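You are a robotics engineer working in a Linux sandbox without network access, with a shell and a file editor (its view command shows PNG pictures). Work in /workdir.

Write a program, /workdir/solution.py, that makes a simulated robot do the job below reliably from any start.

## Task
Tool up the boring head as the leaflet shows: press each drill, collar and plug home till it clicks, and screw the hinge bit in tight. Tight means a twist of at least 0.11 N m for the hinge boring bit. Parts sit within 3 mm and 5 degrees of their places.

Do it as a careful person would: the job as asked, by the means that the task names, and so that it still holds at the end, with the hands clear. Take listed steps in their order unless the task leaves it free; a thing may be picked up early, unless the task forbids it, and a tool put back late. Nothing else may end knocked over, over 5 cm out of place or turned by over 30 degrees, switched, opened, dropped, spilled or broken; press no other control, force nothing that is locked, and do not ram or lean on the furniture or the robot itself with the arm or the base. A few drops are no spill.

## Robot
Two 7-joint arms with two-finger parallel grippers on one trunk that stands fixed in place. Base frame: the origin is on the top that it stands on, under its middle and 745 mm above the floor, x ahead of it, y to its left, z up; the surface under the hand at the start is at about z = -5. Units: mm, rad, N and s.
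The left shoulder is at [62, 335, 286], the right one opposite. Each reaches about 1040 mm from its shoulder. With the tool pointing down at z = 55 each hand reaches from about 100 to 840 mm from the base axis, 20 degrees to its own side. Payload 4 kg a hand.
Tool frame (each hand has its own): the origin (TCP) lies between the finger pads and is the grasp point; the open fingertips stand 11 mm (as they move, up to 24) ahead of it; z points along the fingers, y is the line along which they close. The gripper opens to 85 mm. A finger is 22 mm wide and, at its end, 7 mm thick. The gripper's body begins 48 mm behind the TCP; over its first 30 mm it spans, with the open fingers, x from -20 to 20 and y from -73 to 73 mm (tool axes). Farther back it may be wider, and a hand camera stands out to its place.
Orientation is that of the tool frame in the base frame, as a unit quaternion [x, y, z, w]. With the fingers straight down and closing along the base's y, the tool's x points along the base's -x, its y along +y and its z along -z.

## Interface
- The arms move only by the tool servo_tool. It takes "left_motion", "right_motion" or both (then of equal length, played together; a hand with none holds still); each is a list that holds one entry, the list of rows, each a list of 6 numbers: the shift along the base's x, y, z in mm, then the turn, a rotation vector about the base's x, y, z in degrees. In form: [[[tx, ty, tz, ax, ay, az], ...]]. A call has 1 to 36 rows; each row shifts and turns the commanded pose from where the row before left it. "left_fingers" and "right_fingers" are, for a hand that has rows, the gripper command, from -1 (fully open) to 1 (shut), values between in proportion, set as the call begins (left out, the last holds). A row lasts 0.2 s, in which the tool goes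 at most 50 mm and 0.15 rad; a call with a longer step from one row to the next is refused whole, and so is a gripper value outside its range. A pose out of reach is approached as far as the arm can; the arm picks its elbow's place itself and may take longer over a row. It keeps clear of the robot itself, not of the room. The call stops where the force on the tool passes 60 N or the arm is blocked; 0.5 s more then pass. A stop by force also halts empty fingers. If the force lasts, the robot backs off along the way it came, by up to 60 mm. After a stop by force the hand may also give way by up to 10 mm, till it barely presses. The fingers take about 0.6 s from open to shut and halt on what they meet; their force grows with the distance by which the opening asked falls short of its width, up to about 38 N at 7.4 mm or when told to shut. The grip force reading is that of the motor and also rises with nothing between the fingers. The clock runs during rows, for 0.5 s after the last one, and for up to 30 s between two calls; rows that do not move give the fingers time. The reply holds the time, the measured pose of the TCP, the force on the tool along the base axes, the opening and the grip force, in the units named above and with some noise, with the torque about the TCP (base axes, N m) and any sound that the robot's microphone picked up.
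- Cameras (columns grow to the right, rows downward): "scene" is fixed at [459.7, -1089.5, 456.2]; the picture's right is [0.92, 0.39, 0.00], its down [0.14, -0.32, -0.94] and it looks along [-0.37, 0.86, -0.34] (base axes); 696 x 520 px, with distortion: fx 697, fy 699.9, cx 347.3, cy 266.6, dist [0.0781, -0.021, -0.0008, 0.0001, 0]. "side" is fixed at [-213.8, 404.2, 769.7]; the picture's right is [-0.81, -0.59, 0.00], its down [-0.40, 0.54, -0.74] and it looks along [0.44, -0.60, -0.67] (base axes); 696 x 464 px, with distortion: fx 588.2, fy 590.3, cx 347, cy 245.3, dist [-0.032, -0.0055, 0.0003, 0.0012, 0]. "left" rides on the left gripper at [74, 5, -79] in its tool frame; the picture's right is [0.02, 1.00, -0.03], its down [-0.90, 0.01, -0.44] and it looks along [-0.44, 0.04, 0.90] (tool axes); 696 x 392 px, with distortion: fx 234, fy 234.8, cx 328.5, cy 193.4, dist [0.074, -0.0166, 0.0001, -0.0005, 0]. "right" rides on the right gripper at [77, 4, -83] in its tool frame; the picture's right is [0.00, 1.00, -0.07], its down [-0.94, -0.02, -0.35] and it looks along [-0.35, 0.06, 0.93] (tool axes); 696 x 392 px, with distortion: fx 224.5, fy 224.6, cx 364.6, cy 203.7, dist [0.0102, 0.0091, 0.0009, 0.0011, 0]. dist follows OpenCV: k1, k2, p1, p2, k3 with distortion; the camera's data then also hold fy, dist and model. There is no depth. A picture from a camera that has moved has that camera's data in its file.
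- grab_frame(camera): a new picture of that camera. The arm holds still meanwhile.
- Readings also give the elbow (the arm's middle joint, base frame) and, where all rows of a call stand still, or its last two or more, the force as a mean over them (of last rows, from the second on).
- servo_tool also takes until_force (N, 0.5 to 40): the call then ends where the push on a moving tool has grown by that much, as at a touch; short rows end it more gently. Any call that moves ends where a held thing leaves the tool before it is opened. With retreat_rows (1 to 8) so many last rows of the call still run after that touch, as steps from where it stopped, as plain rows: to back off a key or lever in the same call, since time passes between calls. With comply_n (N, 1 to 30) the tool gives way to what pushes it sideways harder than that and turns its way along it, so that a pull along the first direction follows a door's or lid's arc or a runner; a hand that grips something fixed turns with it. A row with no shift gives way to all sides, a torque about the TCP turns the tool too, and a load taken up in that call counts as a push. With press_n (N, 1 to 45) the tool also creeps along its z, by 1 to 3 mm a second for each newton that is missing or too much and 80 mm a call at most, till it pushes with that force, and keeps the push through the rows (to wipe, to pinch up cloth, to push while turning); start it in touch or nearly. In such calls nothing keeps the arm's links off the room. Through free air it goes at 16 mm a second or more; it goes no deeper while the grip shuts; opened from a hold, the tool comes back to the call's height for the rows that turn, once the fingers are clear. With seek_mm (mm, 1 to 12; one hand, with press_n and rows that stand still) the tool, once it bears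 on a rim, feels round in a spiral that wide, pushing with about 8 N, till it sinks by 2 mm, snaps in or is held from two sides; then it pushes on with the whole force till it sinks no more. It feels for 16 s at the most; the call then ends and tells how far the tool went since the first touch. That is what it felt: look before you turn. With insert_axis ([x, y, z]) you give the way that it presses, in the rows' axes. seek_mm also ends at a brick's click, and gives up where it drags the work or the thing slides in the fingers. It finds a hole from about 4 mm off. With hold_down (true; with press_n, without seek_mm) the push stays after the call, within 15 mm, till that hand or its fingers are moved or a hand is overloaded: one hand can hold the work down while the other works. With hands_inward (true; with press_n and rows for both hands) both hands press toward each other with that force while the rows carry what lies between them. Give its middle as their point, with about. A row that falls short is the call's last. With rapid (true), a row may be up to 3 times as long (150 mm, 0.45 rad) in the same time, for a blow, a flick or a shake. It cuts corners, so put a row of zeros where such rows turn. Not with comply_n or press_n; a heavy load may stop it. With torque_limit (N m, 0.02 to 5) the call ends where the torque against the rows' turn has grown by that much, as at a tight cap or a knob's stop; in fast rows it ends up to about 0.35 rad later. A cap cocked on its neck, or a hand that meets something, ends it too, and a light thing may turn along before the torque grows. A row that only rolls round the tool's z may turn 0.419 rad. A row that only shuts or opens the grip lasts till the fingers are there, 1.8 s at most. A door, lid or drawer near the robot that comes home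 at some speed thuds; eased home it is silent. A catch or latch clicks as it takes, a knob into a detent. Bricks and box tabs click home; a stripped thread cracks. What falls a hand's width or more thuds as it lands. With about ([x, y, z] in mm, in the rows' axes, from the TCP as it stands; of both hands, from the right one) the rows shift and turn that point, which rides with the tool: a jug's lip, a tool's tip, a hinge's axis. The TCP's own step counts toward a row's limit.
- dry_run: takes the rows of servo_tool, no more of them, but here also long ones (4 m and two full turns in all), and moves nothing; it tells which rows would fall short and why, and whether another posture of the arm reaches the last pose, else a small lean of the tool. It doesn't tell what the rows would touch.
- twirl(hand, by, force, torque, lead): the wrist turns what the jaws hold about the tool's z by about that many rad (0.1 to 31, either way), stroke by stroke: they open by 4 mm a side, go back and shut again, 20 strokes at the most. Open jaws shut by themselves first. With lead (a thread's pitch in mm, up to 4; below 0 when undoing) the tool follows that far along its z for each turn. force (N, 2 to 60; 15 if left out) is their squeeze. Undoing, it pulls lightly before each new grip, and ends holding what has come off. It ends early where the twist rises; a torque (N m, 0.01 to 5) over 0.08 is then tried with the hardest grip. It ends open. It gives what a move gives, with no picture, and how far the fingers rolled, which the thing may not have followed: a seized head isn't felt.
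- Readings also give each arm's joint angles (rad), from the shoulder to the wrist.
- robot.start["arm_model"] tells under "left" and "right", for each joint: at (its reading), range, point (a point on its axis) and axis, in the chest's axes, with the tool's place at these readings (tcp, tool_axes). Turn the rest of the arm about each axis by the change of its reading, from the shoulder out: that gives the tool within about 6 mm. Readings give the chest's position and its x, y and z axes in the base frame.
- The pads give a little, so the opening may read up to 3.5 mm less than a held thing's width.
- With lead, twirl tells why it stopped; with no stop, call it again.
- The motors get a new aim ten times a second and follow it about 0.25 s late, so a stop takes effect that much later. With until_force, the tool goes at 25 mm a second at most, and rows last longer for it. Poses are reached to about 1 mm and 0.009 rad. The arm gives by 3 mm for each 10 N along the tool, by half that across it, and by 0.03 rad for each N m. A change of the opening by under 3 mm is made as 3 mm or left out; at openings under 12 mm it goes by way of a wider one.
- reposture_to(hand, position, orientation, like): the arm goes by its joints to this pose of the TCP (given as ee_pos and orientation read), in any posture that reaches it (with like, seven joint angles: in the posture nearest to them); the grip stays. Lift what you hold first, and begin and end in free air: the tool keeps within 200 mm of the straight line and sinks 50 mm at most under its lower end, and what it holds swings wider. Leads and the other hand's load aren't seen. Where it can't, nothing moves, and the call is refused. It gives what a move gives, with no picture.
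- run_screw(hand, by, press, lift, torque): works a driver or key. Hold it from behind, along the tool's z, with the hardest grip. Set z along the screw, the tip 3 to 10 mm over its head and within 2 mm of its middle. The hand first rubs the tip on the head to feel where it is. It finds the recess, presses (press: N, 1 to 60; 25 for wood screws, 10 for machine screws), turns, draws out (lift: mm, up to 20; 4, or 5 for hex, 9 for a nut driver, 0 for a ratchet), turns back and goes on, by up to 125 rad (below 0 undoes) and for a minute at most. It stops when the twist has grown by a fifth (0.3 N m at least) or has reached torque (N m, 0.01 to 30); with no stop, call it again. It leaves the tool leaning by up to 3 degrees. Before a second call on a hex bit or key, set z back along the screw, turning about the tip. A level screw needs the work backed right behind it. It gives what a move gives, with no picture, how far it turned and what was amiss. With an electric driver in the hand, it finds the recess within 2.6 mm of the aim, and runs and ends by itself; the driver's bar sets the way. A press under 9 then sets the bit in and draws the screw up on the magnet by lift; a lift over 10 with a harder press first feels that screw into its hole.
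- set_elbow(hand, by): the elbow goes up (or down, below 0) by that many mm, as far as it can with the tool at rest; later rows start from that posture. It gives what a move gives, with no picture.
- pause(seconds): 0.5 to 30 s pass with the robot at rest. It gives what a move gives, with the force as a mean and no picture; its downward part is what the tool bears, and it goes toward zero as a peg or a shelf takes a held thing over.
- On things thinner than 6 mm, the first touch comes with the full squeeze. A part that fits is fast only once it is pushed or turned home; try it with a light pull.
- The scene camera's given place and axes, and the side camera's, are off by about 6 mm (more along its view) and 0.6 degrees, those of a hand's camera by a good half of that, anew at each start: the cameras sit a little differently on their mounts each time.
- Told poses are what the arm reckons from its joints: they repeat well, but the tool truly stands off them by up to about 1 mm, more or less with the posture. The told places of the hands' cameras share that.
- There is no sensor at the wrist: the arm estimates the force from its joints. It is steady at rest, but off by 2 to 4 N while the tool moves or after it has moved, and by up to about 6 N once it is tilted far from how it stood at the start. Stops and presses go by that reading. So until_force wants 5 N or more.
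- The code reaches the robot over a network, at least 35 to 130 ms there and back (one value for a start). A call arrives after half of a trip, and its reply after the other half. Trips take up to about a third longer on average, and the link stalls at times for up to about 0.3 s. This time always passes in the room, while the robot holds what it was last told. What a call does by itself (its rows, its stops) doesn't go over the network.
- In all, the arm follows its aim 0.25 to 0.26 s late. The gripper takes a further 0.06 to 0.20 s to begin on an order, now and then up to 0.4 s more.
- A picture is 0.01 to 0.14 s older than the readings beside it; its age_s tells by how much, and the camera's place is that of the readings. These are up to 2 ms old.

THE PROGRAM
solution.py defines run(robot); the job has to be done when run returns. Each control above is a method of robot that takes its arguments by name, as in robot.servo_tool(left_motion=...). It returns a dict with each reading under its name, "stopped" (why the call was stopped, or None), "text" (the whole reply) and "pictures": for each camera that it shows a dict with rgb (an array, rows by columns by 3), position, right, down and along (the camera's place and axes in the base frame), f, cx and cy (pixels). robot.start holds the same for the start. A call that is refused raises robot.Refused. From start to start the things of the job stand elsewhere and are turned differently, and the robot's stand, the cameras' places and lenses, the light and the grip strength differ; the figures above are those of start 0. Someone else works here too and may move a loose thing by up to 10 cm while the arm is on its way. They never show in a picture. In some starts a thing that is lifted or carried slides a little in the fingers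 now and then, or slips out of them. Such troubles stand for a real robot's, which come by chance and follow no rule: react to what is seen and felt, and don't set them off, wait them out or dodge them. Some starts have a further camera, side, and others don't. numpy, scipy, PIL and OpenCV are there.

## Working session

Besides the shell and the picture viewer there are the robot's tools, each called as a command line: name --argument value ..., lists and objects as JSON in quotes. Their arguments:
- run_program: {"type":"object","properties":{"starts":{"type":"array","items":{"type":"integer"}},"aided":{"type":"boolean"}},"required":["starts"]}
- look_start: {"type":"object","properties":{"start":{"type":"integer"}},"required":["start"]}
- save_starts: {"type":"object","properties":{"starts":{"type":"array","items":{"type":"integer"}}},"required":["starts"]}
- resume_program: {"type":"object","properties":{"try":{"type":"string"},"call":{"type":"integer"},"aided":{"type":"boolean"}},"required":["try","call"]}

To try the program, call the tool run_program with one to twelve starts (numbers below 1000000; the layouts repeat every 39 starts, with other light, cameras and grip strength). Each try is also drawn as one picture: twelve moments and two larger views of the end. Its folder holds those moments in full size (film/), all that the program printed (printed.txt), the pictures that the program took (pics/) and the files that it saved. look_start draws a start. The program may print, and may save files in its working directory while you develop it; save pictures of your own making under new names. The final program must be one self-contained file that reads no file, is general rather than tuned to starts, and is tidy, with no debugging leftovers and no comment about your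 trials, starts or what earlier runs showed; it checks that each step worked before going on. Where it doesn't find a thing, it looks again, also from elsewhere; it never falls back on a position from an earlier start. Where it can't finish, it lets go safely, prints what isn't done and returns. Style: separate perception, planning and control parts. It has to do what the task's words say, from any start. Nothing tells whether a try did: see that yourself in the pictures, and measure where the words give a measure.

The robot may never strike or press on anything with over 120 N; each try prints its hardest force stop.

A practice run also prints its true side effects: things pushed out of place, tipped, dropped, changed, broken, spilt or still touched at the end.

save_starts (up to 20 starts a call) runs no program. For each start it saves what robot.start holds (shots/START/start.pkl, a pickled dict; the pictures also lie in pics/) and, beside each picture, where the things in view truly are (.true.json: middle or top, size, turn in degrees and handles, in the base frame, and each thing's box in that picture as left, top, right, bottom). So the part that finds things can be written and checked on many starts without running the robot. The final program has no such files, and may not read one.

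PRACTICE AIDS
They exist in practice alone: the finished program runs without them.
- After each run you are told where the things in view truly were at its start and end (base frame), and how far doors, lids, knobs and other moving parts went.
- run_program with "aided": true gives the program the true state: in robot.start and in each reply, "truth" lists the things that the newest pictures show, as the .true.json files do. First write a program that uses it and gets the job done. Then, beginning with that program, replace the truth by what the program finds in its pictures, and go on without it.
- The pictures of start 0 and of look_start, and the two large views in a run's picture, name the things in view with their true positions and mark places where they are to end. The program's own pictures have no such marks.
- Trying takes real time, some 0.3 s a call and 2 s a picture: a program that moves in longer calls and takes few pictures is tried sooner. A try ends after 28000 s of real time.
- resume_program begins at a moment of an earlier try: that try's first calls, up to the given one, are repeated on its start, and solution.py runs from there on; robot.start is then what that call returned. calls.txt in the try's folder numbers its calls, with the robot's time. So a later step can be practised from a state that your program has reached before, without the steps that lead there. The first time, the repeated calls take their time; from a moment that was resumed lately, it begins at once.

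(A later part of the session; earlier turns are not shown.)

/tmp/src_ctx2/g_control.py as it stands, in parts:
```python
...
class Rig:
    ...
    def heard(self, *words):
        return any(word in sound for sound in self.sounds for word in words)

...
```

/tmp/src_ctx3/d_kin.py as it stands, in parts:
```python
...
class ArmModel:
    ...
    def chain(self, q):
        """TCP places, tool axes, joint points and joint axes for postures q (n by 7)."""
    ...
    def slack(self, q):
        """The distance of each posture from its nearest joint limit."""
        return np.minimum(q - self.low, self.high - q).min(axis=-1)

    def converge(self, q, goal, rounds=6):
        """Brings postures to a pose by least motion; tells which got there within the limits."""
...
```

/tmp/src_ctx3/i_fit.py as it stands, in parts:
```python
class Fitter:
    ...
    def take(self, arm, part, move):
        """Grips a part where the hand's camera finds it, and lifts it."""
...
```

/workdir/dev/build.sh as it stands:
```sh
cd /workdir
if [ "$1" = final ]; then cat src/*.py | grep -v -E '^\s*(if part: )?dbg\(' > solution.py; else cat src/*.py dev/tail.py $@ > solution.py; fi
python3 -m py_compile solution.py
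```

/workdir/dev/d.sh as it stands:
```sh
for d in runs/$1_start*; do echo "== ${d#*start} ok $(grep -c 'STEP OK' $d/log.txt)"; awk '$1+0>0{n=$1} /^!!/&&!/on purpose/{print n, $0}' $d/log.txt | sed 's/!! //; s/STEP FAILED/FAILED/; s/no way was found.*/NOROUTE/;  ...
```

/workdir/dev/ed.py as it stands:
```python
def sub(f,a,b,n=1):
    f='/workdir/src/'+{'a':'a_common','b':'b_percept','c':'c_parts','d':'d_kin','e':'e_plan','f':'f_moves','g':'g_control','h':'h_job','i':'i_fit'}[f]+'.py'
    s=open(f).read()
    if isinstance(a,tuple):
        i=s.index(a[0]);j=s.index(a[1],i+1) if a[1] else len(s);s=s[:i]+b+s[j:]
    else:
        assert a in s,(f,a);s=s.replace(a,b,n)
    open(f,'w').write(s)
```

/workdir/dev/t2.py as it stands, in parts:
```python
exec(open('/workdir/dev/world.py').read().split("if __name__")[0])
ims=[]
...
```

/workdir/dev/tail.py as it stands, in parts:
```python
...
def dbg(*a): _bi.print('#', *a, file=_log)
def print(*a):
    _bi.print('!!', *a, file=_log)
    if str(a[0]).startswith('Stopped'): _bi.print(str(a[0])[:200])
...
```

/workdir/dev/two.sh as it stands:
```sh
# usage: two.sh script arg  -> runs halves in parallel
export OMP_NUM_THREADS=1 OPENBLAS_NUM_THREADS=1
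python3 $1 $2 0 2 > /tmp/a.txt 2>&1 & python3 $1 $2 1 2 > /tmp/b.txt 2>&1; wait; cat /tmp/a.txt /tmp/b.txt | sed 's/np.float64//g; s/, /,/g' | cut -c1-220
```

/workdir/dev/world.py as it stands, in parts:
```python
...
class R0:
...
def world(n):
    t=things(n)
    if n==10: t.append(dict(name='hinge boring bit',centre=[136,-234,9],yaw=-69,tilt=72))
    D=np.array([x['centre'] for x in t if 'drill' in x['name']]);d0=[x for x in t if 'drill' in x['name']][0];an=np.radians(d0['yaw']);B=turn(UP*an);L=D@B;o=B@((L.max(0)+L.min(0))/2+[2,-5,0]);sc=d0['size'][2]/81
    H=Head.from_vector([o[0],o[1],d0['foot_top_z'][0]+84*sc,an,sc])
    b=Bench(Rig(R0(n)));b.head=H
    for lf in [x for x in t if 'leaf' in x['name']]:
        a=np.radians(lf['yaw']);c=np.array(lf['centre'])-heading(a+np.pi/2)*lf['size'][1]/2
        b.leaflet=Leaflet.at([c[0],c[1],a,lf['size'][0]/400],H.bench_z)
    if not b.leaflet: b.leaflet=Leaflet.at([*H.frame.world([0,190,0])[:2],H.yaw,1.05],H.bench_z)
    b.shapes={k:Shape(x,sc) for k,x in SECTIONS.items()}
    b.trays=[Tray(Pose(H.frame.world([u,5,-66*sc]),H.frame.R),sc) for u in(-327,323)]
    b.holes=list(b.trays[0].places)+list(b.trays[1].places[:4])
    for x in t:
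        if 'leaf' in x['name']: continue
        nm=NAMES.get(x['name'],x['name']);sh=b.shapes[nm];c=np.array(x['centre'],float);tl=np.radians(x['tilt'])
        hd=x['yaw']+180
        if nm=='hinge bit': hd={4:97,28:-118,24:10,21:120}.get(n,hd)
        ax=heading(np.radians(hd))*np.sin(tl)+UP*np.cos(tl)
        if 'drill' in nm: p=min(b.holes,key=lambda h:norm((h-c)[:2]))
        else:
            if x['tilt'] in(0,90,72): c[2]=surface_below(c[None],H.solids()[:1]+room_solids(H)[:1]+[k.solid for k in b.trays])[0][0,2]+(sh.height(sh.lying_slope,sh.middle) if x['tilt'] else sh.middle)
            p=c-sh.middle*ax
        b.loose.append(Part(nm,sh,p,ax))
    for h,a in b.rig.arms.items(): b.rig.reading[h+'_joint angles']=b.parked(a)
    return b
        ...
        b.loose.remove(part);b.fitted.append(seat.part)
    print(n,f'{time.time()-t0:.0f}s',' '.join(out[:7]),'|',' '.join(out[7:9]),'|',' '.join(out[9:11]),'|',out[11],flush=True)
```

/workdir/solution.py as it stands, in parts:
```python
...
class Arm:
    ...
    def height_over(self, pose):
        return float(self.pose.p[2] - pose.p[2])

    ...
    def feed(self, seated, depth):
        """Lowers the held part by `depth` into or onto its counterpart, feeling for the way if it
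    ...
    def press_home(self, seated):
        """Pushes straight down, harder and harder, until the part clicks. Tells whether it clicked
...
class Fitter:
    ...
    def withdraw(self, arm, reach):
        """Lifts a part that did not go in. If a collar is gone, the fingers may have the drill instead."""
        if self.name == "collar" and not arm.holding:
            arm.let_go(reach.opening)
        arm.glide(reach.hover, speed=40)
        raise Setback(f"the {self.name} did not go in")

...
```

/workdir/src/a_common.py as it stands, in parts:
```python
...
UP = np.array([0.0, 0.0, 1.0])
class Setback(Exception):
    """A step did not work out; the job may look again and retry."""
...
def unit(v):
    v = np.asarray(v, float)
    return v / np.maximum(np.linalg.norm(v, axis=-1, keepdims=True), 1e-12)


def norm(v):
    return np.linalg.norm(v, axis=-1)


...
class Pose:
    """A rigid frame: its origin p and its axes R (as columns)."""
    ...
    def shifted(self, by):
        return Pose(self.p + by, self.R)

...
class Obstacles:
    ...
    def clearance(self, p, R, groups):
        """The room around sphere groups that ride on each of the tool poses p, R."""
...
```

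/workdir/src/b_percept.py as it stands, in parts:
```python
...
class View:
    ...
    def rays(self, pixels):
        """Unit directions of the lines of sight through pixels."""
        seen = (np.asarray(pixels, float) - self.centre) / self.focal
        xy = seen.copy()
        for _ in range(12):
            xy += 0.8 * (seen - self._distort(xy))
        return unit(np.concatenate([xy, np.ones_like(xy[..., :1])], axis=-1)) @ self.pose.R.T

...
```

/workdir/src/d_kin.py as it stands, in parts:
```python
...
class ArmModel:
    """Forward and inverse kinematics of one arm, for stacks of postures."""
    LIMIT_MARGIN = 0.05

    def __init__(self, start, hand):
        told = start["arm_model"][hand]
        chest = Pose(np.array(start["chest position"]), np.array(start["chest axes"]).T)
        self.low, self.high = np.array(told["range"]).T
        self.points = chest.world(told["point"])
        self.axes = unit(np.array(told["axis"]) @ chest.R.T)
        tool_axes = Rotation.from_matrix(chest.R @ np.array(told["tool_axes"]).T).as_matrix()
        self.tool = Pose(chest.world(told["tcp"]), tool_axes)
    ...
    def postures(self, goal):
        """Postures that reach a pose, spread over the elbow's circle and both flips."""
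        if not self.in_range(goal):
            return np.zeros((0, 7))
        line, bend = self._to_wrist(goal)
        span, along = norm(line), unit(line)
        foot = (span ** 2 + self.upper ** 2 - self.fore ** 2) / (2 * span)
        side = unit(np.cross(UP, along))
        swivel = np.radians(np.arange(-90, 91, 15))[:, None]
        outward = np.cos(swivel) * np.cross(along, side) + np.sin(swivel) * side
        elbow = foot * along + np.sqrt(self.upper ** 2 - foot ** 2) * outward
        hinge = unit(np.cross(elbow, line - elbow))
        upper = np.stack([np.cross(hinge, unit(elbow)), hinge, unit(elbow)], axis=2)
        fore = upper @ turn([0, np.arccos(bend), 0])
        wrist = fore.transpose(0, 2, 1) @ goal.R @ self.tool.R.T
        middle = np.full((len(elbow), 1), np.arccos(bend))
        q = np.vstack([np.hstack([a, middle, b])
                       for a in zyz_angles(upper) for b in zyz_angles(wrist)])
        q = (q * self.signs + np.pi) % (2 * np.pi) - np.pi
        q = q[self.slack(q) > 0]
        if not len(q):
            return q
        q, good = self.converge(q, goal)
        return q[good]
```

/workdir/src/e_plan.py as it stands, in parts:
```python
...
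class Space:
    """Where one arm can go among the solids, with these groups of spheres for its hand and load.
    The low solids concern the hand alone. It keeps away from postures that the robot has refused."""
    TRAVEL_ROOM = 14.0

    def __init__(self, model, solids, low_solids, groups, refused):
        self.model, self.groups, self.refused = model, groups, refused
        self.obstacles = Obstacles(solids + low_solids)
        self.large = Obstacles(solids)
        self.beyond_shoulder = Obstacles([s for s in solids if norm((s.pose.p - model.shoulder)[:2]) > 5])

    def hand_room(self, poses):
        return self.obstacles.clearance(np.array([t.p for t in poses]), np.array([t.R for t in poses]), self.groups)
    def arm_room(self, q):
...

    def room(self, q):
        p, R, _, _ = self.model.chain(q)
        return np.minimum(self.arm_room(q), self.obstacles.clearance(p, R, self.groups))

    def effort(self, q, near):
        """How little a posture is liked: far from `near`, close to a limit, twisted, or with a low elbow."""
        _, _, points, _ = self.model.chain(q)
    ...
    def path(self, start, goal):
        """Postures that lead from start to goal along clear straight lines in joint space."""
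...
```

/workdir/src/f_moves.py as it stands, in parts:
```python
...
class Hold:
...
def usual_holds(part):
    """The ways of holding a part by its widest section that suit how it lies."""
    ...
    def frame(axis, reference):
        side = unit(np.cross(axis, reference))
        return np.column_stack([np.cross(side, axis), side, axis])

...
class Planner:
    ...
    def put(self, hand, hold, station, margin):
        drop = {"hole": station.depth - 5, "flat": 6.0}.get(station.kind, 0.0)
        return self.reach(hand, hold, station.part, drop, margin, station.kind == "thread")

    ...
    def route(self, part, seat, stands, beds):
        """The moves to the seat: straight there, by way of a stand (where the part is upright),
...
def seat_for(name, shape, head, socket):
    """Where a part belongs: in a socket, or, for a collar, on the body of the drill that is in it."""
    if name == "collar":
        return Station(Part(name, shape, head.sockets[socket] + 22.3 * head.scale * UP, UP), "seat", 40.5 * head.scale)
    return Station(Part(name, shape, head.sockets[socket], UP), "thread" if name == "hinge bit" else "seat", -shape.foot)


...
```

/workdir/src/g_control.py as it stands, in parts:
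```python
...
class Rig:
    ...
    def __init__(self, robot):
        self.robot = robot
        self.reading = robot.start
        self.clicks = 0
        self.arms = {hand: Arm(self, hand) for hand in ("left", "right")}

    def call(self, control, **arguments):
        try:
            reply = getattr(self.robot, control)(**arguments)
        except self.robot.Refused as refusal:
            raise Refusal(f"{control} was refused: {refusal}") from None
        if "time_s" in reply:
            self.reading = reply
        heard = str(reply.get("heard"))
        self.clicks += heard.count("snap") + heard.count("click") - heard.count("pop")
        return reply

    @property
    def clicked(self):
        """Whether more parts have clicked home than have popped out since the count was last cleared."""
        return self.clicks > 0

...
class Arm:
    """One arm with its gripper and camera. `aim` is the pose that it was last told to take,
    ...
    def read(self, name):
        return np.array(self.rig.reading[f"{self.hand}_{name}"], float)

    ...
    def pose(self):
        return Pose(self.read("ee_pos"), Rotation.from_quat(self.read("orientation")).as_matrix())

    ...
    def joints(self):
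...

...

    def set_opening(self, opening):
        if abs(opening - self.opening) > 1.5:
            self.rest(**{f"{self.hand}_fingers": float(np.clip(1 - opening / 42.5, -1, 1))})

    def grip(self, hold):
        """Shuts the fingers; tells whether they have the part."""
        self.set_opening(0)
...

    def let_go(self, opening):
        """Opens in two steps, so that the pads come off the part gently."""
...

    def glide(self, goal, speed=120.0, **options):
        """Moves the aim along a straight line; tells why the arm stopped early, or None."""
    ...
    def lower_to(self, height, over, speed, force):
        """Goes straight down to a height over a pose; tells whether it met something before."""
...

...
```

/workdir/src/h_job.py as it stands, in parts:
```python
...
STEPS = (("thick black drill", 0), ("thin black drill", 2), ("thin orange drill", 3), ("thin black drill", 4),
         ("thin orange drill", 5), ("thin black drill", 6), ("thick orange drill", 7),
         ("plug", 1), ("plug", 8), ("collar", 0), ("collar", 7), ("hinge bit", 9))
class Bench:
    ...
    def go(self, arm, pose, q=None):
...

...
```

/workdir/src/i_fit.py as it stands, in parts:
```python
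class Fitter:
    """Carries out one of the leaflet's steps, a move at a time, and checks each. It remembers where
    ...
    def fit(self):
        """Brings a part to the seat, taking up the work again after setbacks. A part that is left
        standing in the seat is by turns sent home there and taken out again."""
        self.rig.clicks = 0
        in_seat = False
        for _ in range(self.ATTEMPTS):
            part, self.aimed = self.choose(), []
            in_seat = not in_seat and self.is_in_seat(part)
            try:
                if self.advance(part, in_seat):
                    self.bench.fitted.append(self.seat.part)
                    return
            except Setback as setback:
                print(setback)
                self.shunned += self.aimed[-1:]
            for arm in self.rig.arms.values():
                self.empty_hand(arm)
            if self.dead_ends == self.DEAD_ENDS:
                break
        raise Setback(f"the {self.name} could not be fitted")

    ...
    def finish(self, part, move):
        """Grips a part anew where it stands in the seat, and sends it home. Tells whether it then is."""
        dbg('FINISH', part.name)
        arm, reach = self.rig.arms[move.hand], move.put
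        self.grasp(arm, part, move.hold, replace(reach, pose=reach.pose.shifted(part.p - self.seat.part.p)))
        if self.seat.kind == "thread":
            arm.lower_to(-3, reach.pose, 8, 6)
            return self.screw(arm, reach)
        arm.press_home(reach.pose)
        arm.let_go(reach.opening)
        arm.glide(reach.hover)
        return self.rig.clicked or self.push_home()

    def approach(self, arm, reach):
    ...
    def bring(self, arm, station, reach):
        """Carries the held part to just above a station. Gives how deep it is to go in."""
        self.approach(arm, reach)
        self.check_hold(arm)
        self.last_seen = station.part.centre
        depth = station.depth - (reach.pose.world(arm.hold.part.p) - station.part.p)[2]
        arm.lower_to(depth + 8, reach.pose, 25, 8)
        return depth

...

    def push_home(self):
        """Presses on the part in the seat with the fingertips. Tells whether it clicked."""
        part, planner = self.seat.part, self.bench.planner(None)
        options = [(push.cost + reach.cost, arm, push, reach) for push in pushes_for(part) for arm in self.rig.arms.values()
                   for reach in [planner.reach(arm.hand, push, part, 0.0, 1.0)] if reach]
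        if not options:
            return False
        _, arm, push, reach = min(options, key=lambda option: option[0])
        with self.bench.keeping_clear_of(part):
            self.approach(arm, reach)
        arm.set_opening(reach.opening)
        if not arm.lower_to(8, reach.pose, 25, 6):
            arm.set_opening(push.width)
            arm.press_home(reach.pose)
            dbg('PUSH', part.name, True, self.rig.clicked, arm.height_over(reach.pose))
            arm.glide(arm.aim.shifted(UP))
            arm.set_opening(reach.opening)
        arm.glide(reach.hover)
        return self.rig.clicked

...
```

```bash
cd /workdir && cp -r src dev/keep/src_032 && PYTHONPATH=dev python3 - <<'E'
from ed import sub
sub('g','        self.clicks = 0\n','        self.clicks = self.pops = 0\n')
sub('g','''        self.clicks += heard.count("snap") + heard.count("click") - heard.count("pop")
''','''        self.clicks += heard.count("snap") + heard.count("click")
        self.pops += heard.count("pop")
''')
sub('g','''since the count was last cleared."""
        return self.clicks > 0''','''since the counts were last cleared."""
        return self.clicks > self.pops''')
sub('i','        self.rig.clicks = 0\n','        self.rig.clicks = self.rig.pops = 0\n')
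sub('i','''        return self.rig.clicked or self.push_home()
''','''        return self.rig.clicked or any(self.push_home(part) for part in self.maybe_unlatched())

    def maybe_unlatched(self):
        """This step's part and, if one was heard to pop out, those pressed in earlier, the nearest first."""
        earlier = self.bench.fitted if self.rig.pops else []
        return sorted([self.seat.part] + earlier, key=lambda part: norm(part.p - self.seat.part.p))
''')
sub('i','''    def push_home(self):
        """Presses on the part in the seat with the fingertips. Tells whether it clicked."""
        part, planner = self.seat.part, self.bench.planner(None)
''','''    def push_home(self, part):
        """Presses on a part in its seat with the fingertips. Tells whether it clicked."""
        planner = self.bench.planner(part)
''')
sub('i','''        arm.lower_to(depth + 8, reach.pose, 25, 8)
''','''        arm.glide(reach.pose.shifted((depth + 8) * UP), speed=25, until_force=8)
''')
sub('d','''        q = q[self.slack(q) > 0]
''','''        q = q[(self.slack(q) > 0) & (np.abs(q[:, 2]) < self.MOST_TWIST)]
''')
sub('d','''    LIMIT_MARGIN = 0.05
''','''    LIMIT_MARGIN, MOST_TWIST = 0.05, 2.0
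''')
sub('d','''spread over the elbow's circle and both flips."""''','''spread over the elbow's circle, with the upper arm not twisted round."""''')
sub('e','''    def room(self, q):
        p, R, _, _ = self.model.chain(q)
        return np.minimum(self.arm_room(q), self.obstacles.clearance(p, R, self.groups))
''','''    def room(self, q):
        """The room round a travelling arm, whose hand is also to stay low and not to point upward."""
        p, R, _, _ = self.model.chain(q)
        return np.minimum.reduce([self.arm_room(q), self.obstacles.clearance(p, R, self.groups),
                                  self.CEILING - p[:, 2], -200 * R[:, 2, 2]])
''')
sub('e','    TRAVEL_ROOM = 14.0\n','    TRAVEL_ROOM, CEILING = 14.0, 520.0\n')
E
sh dev/build.sh
cat > dev/paths.py <<'E'
import sys;A=sys.argv[1:];sys.argv=sys.argv[:1]
exec(open('/workdir/dev/world.py').read())
import signal
class TO(Exception): pass
def hh(*a): raise TO()
signal.signal(signal.SIGALRM,hh)
lo,hi=map(int,A[0].split('-'))
for n in range(lo+int(A[1]),hi,2):
    b=world(n);out=[];t0=time.time();s0=R0(n).start;cnt=[0,0]
    for h in b.rig.arms: b.rig.reading[h+'_joint angles']=np.array(s0[h+'_joint angles'])
    def travel(arm,path,goal=None):
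        b.rig.reading[arm.hand+'_joint angles']=path[-1];cnt[0]+=1;cnt[1]=max(cnt[1],len(path))
    Arm.travel=travel
    for h,a in b.rig.arms.items():
        p=a.model.pose(a.joints);q,_=a.model.converge(a.joints[None],Pose(np.append(p.p[:2]+60*unit(a.model.shoulder-p.p)[:2],max(p.p[2],370)),p.R));b.rig.reading[h+'_joint angles']=q[0]
    for name,socket in STEPS:
        seat=seat_for(name,b.shapes[name],b.head,socket);part=min((p for p in b.loose if p.name==name),key=lambda p:norm(p.p-seat.part.p),default=None)
        if part is None: continue
        signal.alarm(60)
        try:
            for m in b.route(part,seat):
                a=b.rig.arms[m.hand];b.rig.reading[m.hand+'_opening']=m.take.opening
                b.go(a,m.take.hover,m.take.posture);b.loose.remove(part);a.hold=m.hold;part=replace(m.station.part)
                try: b.go(a,m.put.hover,m.put.posture)
                finally: a.hold=None;b.loose.append(part)
        except Setback as e: out.append(f'{name[-5:]}{socket}:{str(e)[:12]}')
        except TO: out.append(f'{name[-5:]}{socket}:TO')
        signal.alarm(0)
        b.loose.remove(part);b.fitted.append(seat.part)
    print(n,f'{time.time()-t0:.0f}s',cnt,*out,end='; ' if not out and n%8<6 else '\n',flush=True)
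print()
E
sh dev/two.sh dev/paths.py 0-39
```

```text
0 12s [39,4]; 2 14s [42,3]; 4 16s [37,4]; 6 13s [37,3]
8 20s [42,3]; 10 17s [36,3] e bit9:no clear way
12 15s [37,3]; 14 16s [41,3]
16 20s [41,4]; 18 16s [41,3]; 20 19s [46,3]; 22 20s [41,3]
24 18s [40,3]; 26 18s [38,3]; 28 19s [37,6]; 30 14s [35,3]
32 15s [39,4]; 34 17s [35,3]; 36 13s [35,3]; 38 16s [42,3]

1 19s [46,3]; 3 13s [37,3]; 5 18s [43,3]; 7 15s [40,3]
9 17s [39,3]; 11 15s [37,3]; 13 15s [33,4]; 15 16s [43,3]
17 17s [38,3]; 19 14s [38,3]; 21 15s [39,5]; 23 15s [37,3]
25 18s [38,3]; 27 12s [31,3]; 29 16s [43,3]; 31 17s [39,3]
33 15s [36,3]; 35 15s [42,3]; 37 17s [38,3]; 
```

```bash
cd /workdir && export OMP_NUM_THREADS=1 && sed -e "s/except Setback as e: out.append.*/except Setback as e: print(show(b,[m]),a.joints,m.take.posture,m.put.posture,m.take.hover.p,m.take.hover.R[:,2],m.put.hover.p);import traceback;print(traceback.format_exc()[:300]);a.hold=m.hold;print(b.space(a,without=part).room(np.array([m.take.posture,m.put.posture])),b.space(a).arm_room(np.array([m.take.posture,m.put.posture])))/" dev/paths.py > /tmp/p.py && python3 /tmp/p.py 10-11 0; sed -i 's/^import signal/import signal;Space.CEILING=5000/' /tmp/p.py;  python3 /tmp/p.py 10-11 0
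```

```text
l-45 [-0.48 -0.1   0.    1.75  0.    1.5  -2.  ] [ 1.41  0.74 -0.39  1.88  1.37  0.68 -1.47] [ 0.95  1.13 -0.29  0.94 -0.55  0.61 -1.9 ] [ 124.29 -213.49   75.3 ] [ 0.36 -0.36 -0.86] [ 313.26 -451.86  111.2 ]
Traceback (most recent call last):
  File "/tmp/p.py", line 23, in <module>
    b.go(a,m.take.hover,m.take.posture);b.loose.remove(part);a.hold=m.hold;part=replace(m.station.part)
    ~~~~^^^^^^^^^^^^^^^^^^^^^^^^^^^^^^^
  File "<string>", line 1860, in go
  File "<string>", line 1849, in move_joints
[10.18 30.  ] [30. 30.]
10 17s [36, 3]; 
l-45 [-0.48 -0.1   0.    1.75  0.    1.5  -2.  ] [ 1.41  0.74 -0.39  1.88  1.37  0.68 -1.47] [ 0.95  1.13 -0.29  0.94 -0.55  0.61 -1.9 ] [ 124.29 -213.49   75.3 ] [ 0.36 -0.36 -0.86] [ 313.26 -451.86  111.2 ]
Traceback (most recent call last):
  File "/tmp/p.py", line 23, in <module>
    b.go(a,m.take.hover,m.take.posture);b.loose.remove(part);a.hold=m.hold;part=replace(m.station.part)
    ~~~~^^^^^^^^^^^^^^^^^^^^^^^^^^^^^^^
  File "<string>", line 1860, in go
  File "<string>", line 1849, in move_joints
[10.18 30.  ] [30. 30.]
10 17s [36, 3]; 
```

```bash
cd /workdir && cat > dev/x_pop.py <<'E'

# ---- practice: unlatch a fitted part on purpose ----
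STEPS = (STEPS[0], STEPS[1], STEPS[7], STEPS[2])
_carry = Fitter.carry
_popped = []
def _carry2(self, part, move):
    if self.name == 'thin orange drill' and not _popped:
        b = self.bench
        victim = b.fitted[int(b.head.frame.p[0]) % 3]; _popped.append(victim)
        planner = b.planner(victim); hold = usual_holds(victim)[0]
        arm, reach = min(((a, r) for a in self.rig.arms.values() for r in [planner.reach(a.hand, hold, victim, 0.0, 1.0)] if r), key=lambda o: o[1].cost)
        b.go(arm, reach.hover, reach.posture); arm.set_opening(reach.opening); arm.glide(reach.pose, 25); arm.grip(hold)
        for _ in range(16):
            if self.rig.pops: break
            arm.glide(arm.aim.shifted(1.5 * UP), 10)
        arm.glide(arm.pose); arm.lower_to(0, reach.pose, 6, 5)
        arm.let_go(reach.opening); arm.glide(reach.hover)
        dbg('POPPED', victim.name, self.rig.pops, self.rig.clicks)
        raise Setback('popped on purpose')
    return _carry(self, part, move)
Fitter.carry = _carry2
E
sh dev/build.sh dev/x_pop.py
```

```text
(no output)
```

run_program --starts '[29,30,31]' --aided true

```text
start 29: the program ran to its end; ended at 1170 s after 728 calls; force stops 1, the hardest at 60 N; side effects: none; picture: runs/033_start29/film.png
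truly, at the start (base frame, mm): thin black drill middle [250.0, -488.0, 39.0], turned -91.0 degrees; thin orange drill middle [200.0, 163.0, 39.0], turned -91.0 degrees; thin black drill middle [261.0, 162.0, 39.0], turned -91.0 degrees; thin orange drill middle [187.0, -539.0, 39.0], turned -91.0 degrees; thin black drill middle [198.0, 58.0, 39.0], turned -91.0 degrees; thick black drill middle [260.0, 110.0, 39.0], turned -91.0 degrees; thick orange drill middle [186.0, -592.0, 39.0], turned -91.0 degrees; countersink collar middle [225.0, -536.0, 28.0], turned -146.0 degrees; countersink collar middle [245.0, -580.0, 28.0], turned -89.0 degrees; blanking plug middle [185.0, -28.0, 13.0], turned 179.0 degrees; blanking plug middle [140.0, -550.0, 3.0], turned -124.0 degrees; hinge boring bit middle [129.0, -2.0, 6.0], turned -131.0 degrees; boring head leaflet middle [532.0, -131.0, 132.0], turned -82.0 degrees
truly, at the end (base frame, mm): thin black drill middle [250.0, -488.0, 39.0], turned -91.0 degrees; thin orange drill middle [200.0, 163.0, 39.0], turned -91.0 degrees; thin black drill middle [261.0, 162.0, 39.0], turned -91.0 degrees; thin orange drill middle [187.0, -540.0, 39.0], turned -92.0 degrees; thin black drill middle [220.0, -130.0, 103.0], turned -76.0 degrees; thick black drill middle [221.0, -69.0, 103.0], turned -71.0 degrees; thick orange drill middle [186.0, -591.0, 39.0], turned -46.0 degrees; countersink collar middle [227.0, -537.0, 28.0], turned -145.0 degrees; countersink collar middle [245.0, -580.0, 28.0], turned -89.0 degrees; blanking plug middle [185.0, -28.0, 13.0], turned 179.0 degrees; blanking plug middle [183.0, -563.0, 28.0], turned -33.0 degrees; hinge boring bit middle [129.0, -2.0, 6.0], turned -131.0 degrees
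Stopped: the plug could not be fitted. Not done: plug at socket 2, thin orange drill at socket 4

start 30: the program ran to its end; ended at 565 s after 357 calls; force stops 0; side effects: none; picture: runs/033_start30/film.png
truly, at the start (base frame, mm): thin black drill middle [301.0, -525.0, 43.0], turned -78.0 degrees; thin orange drill middle [226.0, 123.0, 43.0], turned -78.0 degrees; thin black drill middle [176.0, 58.0, 43.0], turned -78.0 degrees; thin orange drill middle [154.0, 162.0, 43.0], turned -78.0 degrees; thin black drill middle [350.0, -461.0, 43.0], turned -78.0 degrees; thick black drill middle [214.0, 175.0, 43.0], turned -78.0 degrees; thick orange drill middle [312.0, -577.0, 43.0], turned -78.0 degrees; countersink collar middle [343.0, -501.0, 31.0], turned -156.0 degrees; countersink collar middle [333.0, -547.0, 31.0], turned -79.0 degrees; blanking plug middle [96.0, 149.0, 7.0], turned -13.0 degrees; blanking plug middle [206.0, -549.0, 7.0], turned 112.0 degrees; hinge boring bit middle [244.0, 16.0, 11.0], turned -125.0 degrees; boring head leaflet middle [461.0, -94.0, 141.0], turned -83.0 degrees
truly, at the end (base frame, mm): thin black drill middle [301.0, -525.0, 43.0], turned -95.0 degrees; thin orange drill middle [226.0, 123.0, 43.0], turned -78.0 degrees; thin black drill middle [241.0, -119.0, 107.0], turned -93.0 degrees; thin orange drill middle [247.0, -149.0, 107.0], turned -78.0 degrees; thin black drill middle [350.0, -461.0, 43.0], turned -78.0 degrees; thick black drill middle [228.0, -59.0, 107.0], turned -33.0 degrees; thick orange drill middle [312.0, -578.0, 43.0], turned -149.0 degrees; countersink collar middle [344.0, -501.0, 31.0], turned -156.0 degrees; countersink collar middle [351.0,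 -571.0, 31.0], turned -76.0 degrees; blanking plug middle [96.0, 149.0, 7.0], turned -13.0 degrees; blanking plug middle [234.0, -89.0, 87.0], turned -33.0 degrees; hinge boring bit middle [244.0, 16.0, 11.0], turned -125.0 degrees

start 31: the program ran to its end; ended at 635 s after 394 calls; force stops 0; side effects: none; picture: runs/033_start31/film.png
truly, at the start (base frame, mm): thin black drill middle [389.0, -474.0, 39.0], turned -79.0 degrees; thin orange drill middle [224.0, 46.0, 39.0], turned -79.0 degrees; thin black drill middle [276.0, 111.0, 39.0], turned -79.0 degrees; thin orange drill middle [204.0, 152.0, 39.0], turned -79.0 degrees; thin black drill middle [348.0, -592.0, 39.0], turned -79.0 degrees; thick black drill middle [338.0, -539.0, 39.0], turned -79.0 degrees; thick orange drill middle [265.0, 164.0, 39.0], turned -79.0 degrees; countersink collar middle [345.0, -484.0, 27.0], turned -33.0 degrees; countersink collar middle [392.0, -546.0, 27.0], turned 1.0 degrees; blanking plug middle [361.0, -147.0, 3.0], turned 118.0 degrees; blanking plug middle [447.0, -616.0, 3.0], turned -30.0 degrees; hinge boring bit middle [337.0, 27.0, 6.0], turned 172.0 degrees; boring head leaflet middle [582.0, -50.0, 129.0], turned -84.0 degrees
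truly, at the end (base frame, mm): thin black drill middle [389.0, -474.0, 39.0], turned -79.0 degrees; thin orange drill middle [225.0, 47.0, 39.0], turned -85.0 degrees; thin black drill middle [286.0, -130.0, 104.0], turned -109.0 degrees; thin orange drill middle [292.0, -161.0, 104.0], turned -94.0 degrees; thin black drill middle [348.0, -592.0, 39.0], turned -79.0 degrees; thick black drill middle [274.0, -69.0, 104.0], turned -49.0 degrees; thick orange drill middle [265.0, 164.0, 39.0], turned -79.0 degrees; countersink collar middle [345.0, -484.0, 27.0], turned -33.0 degrees; countersink collar middle [392.0, -546.0, 27.0], turned 1.0 degrees; blanking plug middle [280.0, -100.0, 84.0], turned -9.0 degrees; blanking plug middle [447.0, -616.0, 3.0], turned -30.0 degrees; hinge boring bit middle [336.0, 29.0, 5.0], turned 137.0 degrees
```

```bash
cd /workdir && for s in 29 30 31; do echo == $s; awk '$1+0>0{n=$1} /^(# (MOVE|FINISH|PUT|PUSH|STEP|DROP|SHOVE|POPP|holes)|!!)/{print n, $0} /heard/{print n, "heard", substr($0,index($0,"heard")+8,8)}' runs/033_start$s/log.txt | sed 's/  */ /g' | cut -c1-100 | head -42; done
```

```text
== 29
94 # holes 6 missing []
94 # MOVE thick black drill left seat firm [ 0. 0. -1.] 4.1
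113 heard 'snap', 
114 # PUT True [0.13 0.11 0.08]
118 # MOVE thin black drill left seat firm [ 0. 0. -1.] 2.4
135 heard 'snap', 
136 # PUT True [0.26 0.1 1.48]
140 # MOVE plug right flat skew [-0.33 0.92 -0.22] 10.0
157 # PUT False [-0.06 -0.3 -0.35]
160 # MOVE plug right flat square [ 0.8 0. -0.6] 4.4
165 !! the plug is not where it was
165 # MOVE plug right flat square [-0.71 0. -0.71] 4.4
174 !! the plug could not be gripped
194 # MOVE plug right flat square [-0.71 0. -0.71] 7.3
203 !! the plug could not be gripped
223 # MOVE plug right flat square [ 0.8 0. -0.6] 7.7
232 !! the plug could not be gripped
251 # MOVE plug right flat square [-0.71 0. -0.71] 10.3
260 !! the plug could not be gripped
280 # MOVE plug right flat square [ 0.8 0. -0.6] 10.7
289 !! the plug could not be gripped
308 # MOVE plug right flat skew [0. 1. 0.] 7.7
323 # PUT False [-0.3 -0.24 -0.11]
326 # MOVE plug right flat square [-0.62 0. -0.79] 4.8
343 # PUT False [-0.28 -0.38 21.07]
346 # MOVE plug right seat firm [ 0. 0. -1.] 2.9
351 !! the plug is not where it was
379 # MOVE plug right flat square [-0.8 0. -0.6] 4.9
398 # PUT False [-39.38 17.5 36.38]
401 !! the right arm fell short of [ 204. -608. 132.]
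419 # MOVE plug right flat square [0.71 0. 0.71] 5.2
434 # PUT False [0.1 0.28 1.03]
437 # MOVE plug right flat square [ 0.8 0. -0.6] 4.6
453 # PUT False [-0.15 0.31 37.38]
456 # MOVE plug right seat firm [ 0. 0. -1.] 3.9
466 !! the plug could not be gripped
485 # MOVE plug right flat square [ 0.71 0. -0.71] 4.4
494 !! the right arm fell short of [ 171. -581. 91.]
513 # MOVE plug right flat square [-0.62 0. -0.79] 4.3
522 !! the plug could not be gripped
541 # MOVE plug right flat square [ 0.71 0. -0.71] 7.6
550 !! the right arm fell short of [ 171. -581. 91.]
== 30
90 # holes 6 missing []
90 # MOVE thick black drill right seat firm [ 0. 0. -1.] 3.7
109 heard 'snap', 
110 # PUT True [0.32 0.18 0.28]
114 # MOVE thin black drill right seat firm [ 0. 0. -1.] 2.4
132 heard 'snap', 
133 # PUT True [0.37 0.98 0.38]
137 # MOVE plug right flat square [ 0.94 0. -0.34] 5.9
145 !! the plug is not where it was
145 # MOVE plug right flat square [-0.94 0. -0.34] 5.8
149 !! the plug is not where it was
149 # MOVE plug right flat square [-0.94 0. -0.34] 7.1
162 # PUT False [-0.52 -0.21 0.7 ]
165 # MOVE plug right flat square [-0.8 0. -0.6] 4.3
169 !! the plug is not where it was
169 # MOVE plug right flat square [ 0.71 0. -0.71] 4.2
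182 # PUT False [-0.16 0.05 8.98]
185 # MOVE plug right seat firm [ 0. 0. -1.] 2.9
189 !! the plug is not where it was
189 # MOVE plug right seat firm [ 0. 0. -1.] 2.3
198 !! the plug could not be gripped
217 # MOVE plug right seat firm [ 0. 0. -1.] 2.4
233 heard 'snap', 
233 heard nap | st
235 # PUT True [ 0.7 -0.17 0.88]
248 heard 'pop', '
253 # POPPED thick black drill 1 0
253 !! popped on purpose
253 # MOVE thin orange drill right seat firm [ 0. 0. -1.] 2.9
271 heard 'snap', 
279 # PUT False [ 0.55 -0.47 0.18]
282 # FINISH thin orange drill
311 # PUSH thin orange drill True False 2.6847430223503466
326 # PUSH thin black drill True False 2.784743022350341
342 # PUSH plug True False 1.3301975323741715
351 heard 'snap'}
352 # PUSH thick black drill True True 2.466556904256919
== 31
92 # holes 5 missing []
92 # MOVE thick black drill right seat firm [ 0. 0. -1.] 2.9
111 heard 'snap', 
112 # PUT True [ 1.99 -0.4 0.65]
119 # MOVE thin black drill right seat firm [ 0. 0. -1.] 2.5
137 heard 'snap', 
138 # PUT True [0.25 0.55 0.85]
142 # MOVE plug right flat skew [0.38 0.92 0. ] 4.9
157 # PUT False [0.78 0.17 0.08]
160 # MOVE plug right flat square [ 0.71 0. -0.71] 4.4
180 # PUT False [ 1.69 -0.6 26.94]
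183 # MOVE plug right seat firm [ 0. 0. -1.] 2.4
188 !! the plug is not where it was
206 # MOVE plug right flat spare [-0. 0. 1.] 6.8
219 # PUT False [ 0.25 -0.18 0.14]
222 # MOVE plug right flat square [0.71 0. 0.71] 5.1
239 # PUT False [-0.07 0.58 2.18]
242 # MOVE plug right flat square [-0.8 0. -0.6] 5.6
257 # PUT False [-0.21 0.2 0.85]
260 # MOVE plug right seat firm [ 0. 0. -1.] 2.4
280 heard 'snap', 
281 # PUT True [1.57 0.27 0.06]
294 heard 'pop', '
299 # POPPED plug 1 0
299 !! popped on purpose
299 # MOVE thin orange drill right seat firm [ 0. 0. -1.] 2.5
321 heard 'snap', 
327 # PUT False [ 1.33 1.12 -1.35]
330 # FINISH thin orange drill
362 # PUSH thin orange drill True False 4.218903536771421
378 # PUSH thin black drill True False 4.218903536771421
387 heard 'snap'}
388 # PUSH plug True True 2.556471738478365
```

```bash
cd /workdir && python3 - <<'E'
import glob,re,numpy as np
H={'flat':[],'hole':[]}
for f in sorted(glob.glob('runs/02[4567]_*/log.txt')+glob.glob('runs/03[12]*/log.txt')):
    kind=None;n=0
    for l in open(f):
        if l[0].isdigit(): n=l.split()[0]
        m=re.match(r'# MOVE (.*) (left|right) (\w+)',l)
        if m: kind=m.group(3);name=m.group(1)
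        if l.startswith('!!'): kind=None
        if l.startswith('# PUT') and kind in H:
            z=float(re.findall(r'-?[\d.]+',l)[-1]);H[kind].append(z)
            if z>4 and kind=='flat': print(f[5:-8],n,name,z)
for k in H: print(k,len(H[k]),np.percentile(H[k],[0,5,50,95,100]))
E
grep -B3 -A2 "60 N\|force stop" runs/033_start29/log.txt | cut -c1-220 | head -12
```

```text
025_start4 1767 thick orange drill 4.49
flat 216 [-5.31   -1.595   0.28    1.6975  4.49  ]
hole 82 [-0.61   -0.39    0.65    1.4265  2.9   ]
# found plug 0.51 [ 182.6  -562.86   27.81] [-0.54 -0.84 -0.08]
# missing []
# MOVE plug right flat square [-1.  0. -0.] 7.9
684 1113s/801 repos r  -> [170.7, -572.6, 97.2] F [-1.9, 2.2, 1.8] T -0.11 o 34.7 {'stopped': 'the force on the tool passed its limit at 60 N (the readings are from ', 'stops so far': '1, the hardest at 60 N', 'dq': 0.09
!! the right arm stopped on its way: stopped (right hand): the force on the tool passed its limit at 60 N (the readings are from after the stop); the commanded pose is now the measured one
# MOVE plug right flat square [-1.  0. -0.] 10.7
685 1117s/807 repos r  -> [178.3, -568.8, 94.8] F [-1.4, 1.2, -1.9] T -0.02 o 34.7 {'stops so far': '1, the hardest at 60 N', 'dq': 0.02, 'q': [-2.06, 0.74, -1.29, 2.31, 0.91, 0.85, 1.14]}
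686 1118s/807 servo r motion=[0,0,0,0,0,0,2] -> [178.4, -568.9, 94.8] F [-1.5, 1.1, -1.9] T -0.03 o 34.7 {'stops so far': '1, the hardest at 60 N'}
687 LOOK right view 164
# again plug 0.44 [ 0.14 -0.13  0.  ] 1.1
688 1119s/809 servo r motion=[0,0,-23,0,0,0,2] -> [179.1, -568.9, 71.5] F [-0.5, 2.0, -0.8] T -0.12 o 34.7 {'stops so far': '1, the hardest at 60 N'}
689 LOOK right view 165
```

```bash
cd /workdir && PYTHONPATH=dev python3 - <<'E'
from ed import sub
sub('i',('''        if station.kind == "flat":
            arm.lower_to(-8, seated, 6, 5)''',"        dbg('PUT'"),'''        if station.kind == "flat":
            arm.lower_to(-8, seated, 6, 5)
            placed = arm.height_over(seated) < 8
        else:
            placed = arm.feed(seated, depth) and (station.kind == "hole" or arm.press_home(seated))
        if not placed:
            self.withdraw(arm, reach)
        if station.kind == "hole":
            arm.lower_to(0.5, seated, 15, 6)
''')
sub('i','did not go in")','did not go into its place")')
E
sh dev/build.sh final; python3 - <<'E'
import ast,re,collections
s=open('/workdir/solution.py').read();t=ast.parse(s)
words=collections.Counter(re.findall(r'[A-Za-z_]\w*',re.sub(r'"""[\s\S]*?"""','',s)))
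for n in ast.walk(t):
    if isinstance(n,(ast.FunctionDef,ast.ClassDef)) and words[n.name]<2 and not n.name.startswith('__'): print('unused',n.name)
    if isinstance(n,(ast.Import,ast.ImportFrom)):
        for a in n.names:
            if words[a.asname or a.name]<2: print('import',a.name)
    if isinstance(n,ast.Name) and isinstance(n.ctx,ast.Store) and n.id.isupper() and words[n.id]<2: print('const',n.id)
    if isinstance(n,ast.Attribute) and isinstance(n.ctx,ast.Store) and words[n.attr]<2: print('attr',n.attr)
    if isinstance(n,ast.FunctionDef):
        st={x.id for x in ast.walk(n) if isinstance(x,ast.Name) and isinstance(x.ctx,ast.Store)}|{a.arg for a in n.args.args};ld={x.id for x in ast.walk(n) if isinstance(x,ast.Name) and isinstance(x.ctx,ast.Load)}
        if st-ld-{'_','self'}: print('local',n.name,st-ld-{'_','self'})
import builtins,symtable
g=symtable.symtable(s,'s','exec');known={x.get_name() for x in g.get_symbols() if x.is_assigned() or x.is_imported() or x.is_namespace()}|set(dir(builtins))
def walk(tb):
    for x in tb.get_symbols():
        if x.is_global() and x.get_name() not in known: print('undefined',tb.get_name(),x.get_name())
    for c in tb.get_children(): walk(c)
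walk(g)
print(max(map(len,s.split('\n'))),len(s.split('\n')))
E
grep -n "dbg\|open(\|truth\|pickle" solution.py; grep -n "#" solution.py | grep -v "====" | cut -c1-150; sed -n 1,60p solution.py
```

```text
local arm_solids {'R'}
unused run
unused on_level
unused in_frame
141 2432
157:# Perception
817:    # A small error of height looks like a shift along the line of sight, so such a shift is not believed.
930:# Planning
1582:# Control
1786:# The job
1789:# The leaflet's steps: each part with its socket, counted from the end away from the hinge spindle.
"""Tools up a boring head: drills, blanking plugs, countersink collars and a hinge bit.

Units are mm, rad, N and s; everything is in the robot's base frame unless said otherwise.
The file has four parts: perception, planning, control, and the job that ties them together.
"""
from contextlib import contextmanager
from dataclasses import dataclass, replace
from functools import lru_cache
from itertools import islice, product, takewhile

import cv2
import numpy as np
from scipy import ndimage
from scipy.optimize import least_squares
from scipy.spatial.transform import Rotation

UP = np.array([0.0, 0.0, 1.0])


class Setback(Exception):
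    """A step did not work out; the job may look again and retry."""


@contextmanager
def tolerated():
    """Reports a setback and goes on."""
    try:
        yield
    except Setback as setback:
        print(setback)


def unit(v):
    v = np.asarray(v, float)
    return v / np.maximum(np.linalg.norm(v, axis=-1, keepdims=True), 1e-12)


def norm(v):
    return np.linalg.norm(v, axis=-1)


def turn(rotvec):
    return Rotation.from_rotvec(rotvec).as_matrix()


def rotvec_of(matrix):
    return Rotation.from_matrix(matrix).as_rotvec()


def heading(angle):
    return np.array([np.cos(angle), np.sin(angle), 0.0])


def angle_between(a, b):
    return float(np.arccos(np.clip(unit(a) @ unit(b), -1.0, 1.0)))


def swing(a, b):
    """The shortest rotation that takes direction a to direction b."""
    return turn(unit(np.cross(a, b)) * angle_between(a, b))
```

```bash
cd /workdir && grep -n -A5 "def on_level\|def in_frame" src/*.py | cut -c1-170; grep -n "on_level\|in_frame" dev/*.py | cut -c1-60
```

```text
src/b_percept.py:57:    def on_level(self, pixels, z):
src/b_percept.py-58-        rays = self.rays(pixels)
src/b_percept.py-59-        return self.pose.p + rays * (z - self.pose.p[2]) / np.minimum(rays[..., 2:], -1e-3)
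src/b_percept.py-60-
src/b_percept.py-61-    def sample(self, points, image=None):
src/b_percept.py-62-        """The picture's values (or those of an image made from it) at points in space."""
--
src/c_parts.py:100:    def in_frame(self, frame):
src/c_parts.py-101-        return replace(self, p=frame.local(self.p), axis=self.axis @ frame.R)
src/c_parts.py-102-
src/c_parts.py-103-    def carried_by(self, frame):
src/c_parts.py-104-        return replace(self, p=frame.world(self.p), axis=frame.R @ self.axis)
src/c_parts.py-105-
```

```bash
cd /workdir && PYTHONPATH=dev python3 - <<'E'
from ed import sub
sub('b',('    def on_level','    def sample'),'')
sub('c',('    def in_frame','    def carried_by'),'')
sub('e','''    p, R, points, _ = model.chain(q[None])
    chain =''','''    p, _, points, _ = model.chain(q[None])
    chain =''')
E
grep -c "rays(" src/*.py | grep -v ":0"; sh dev/build.sh
```

```text
src/b_percept.py:2
```

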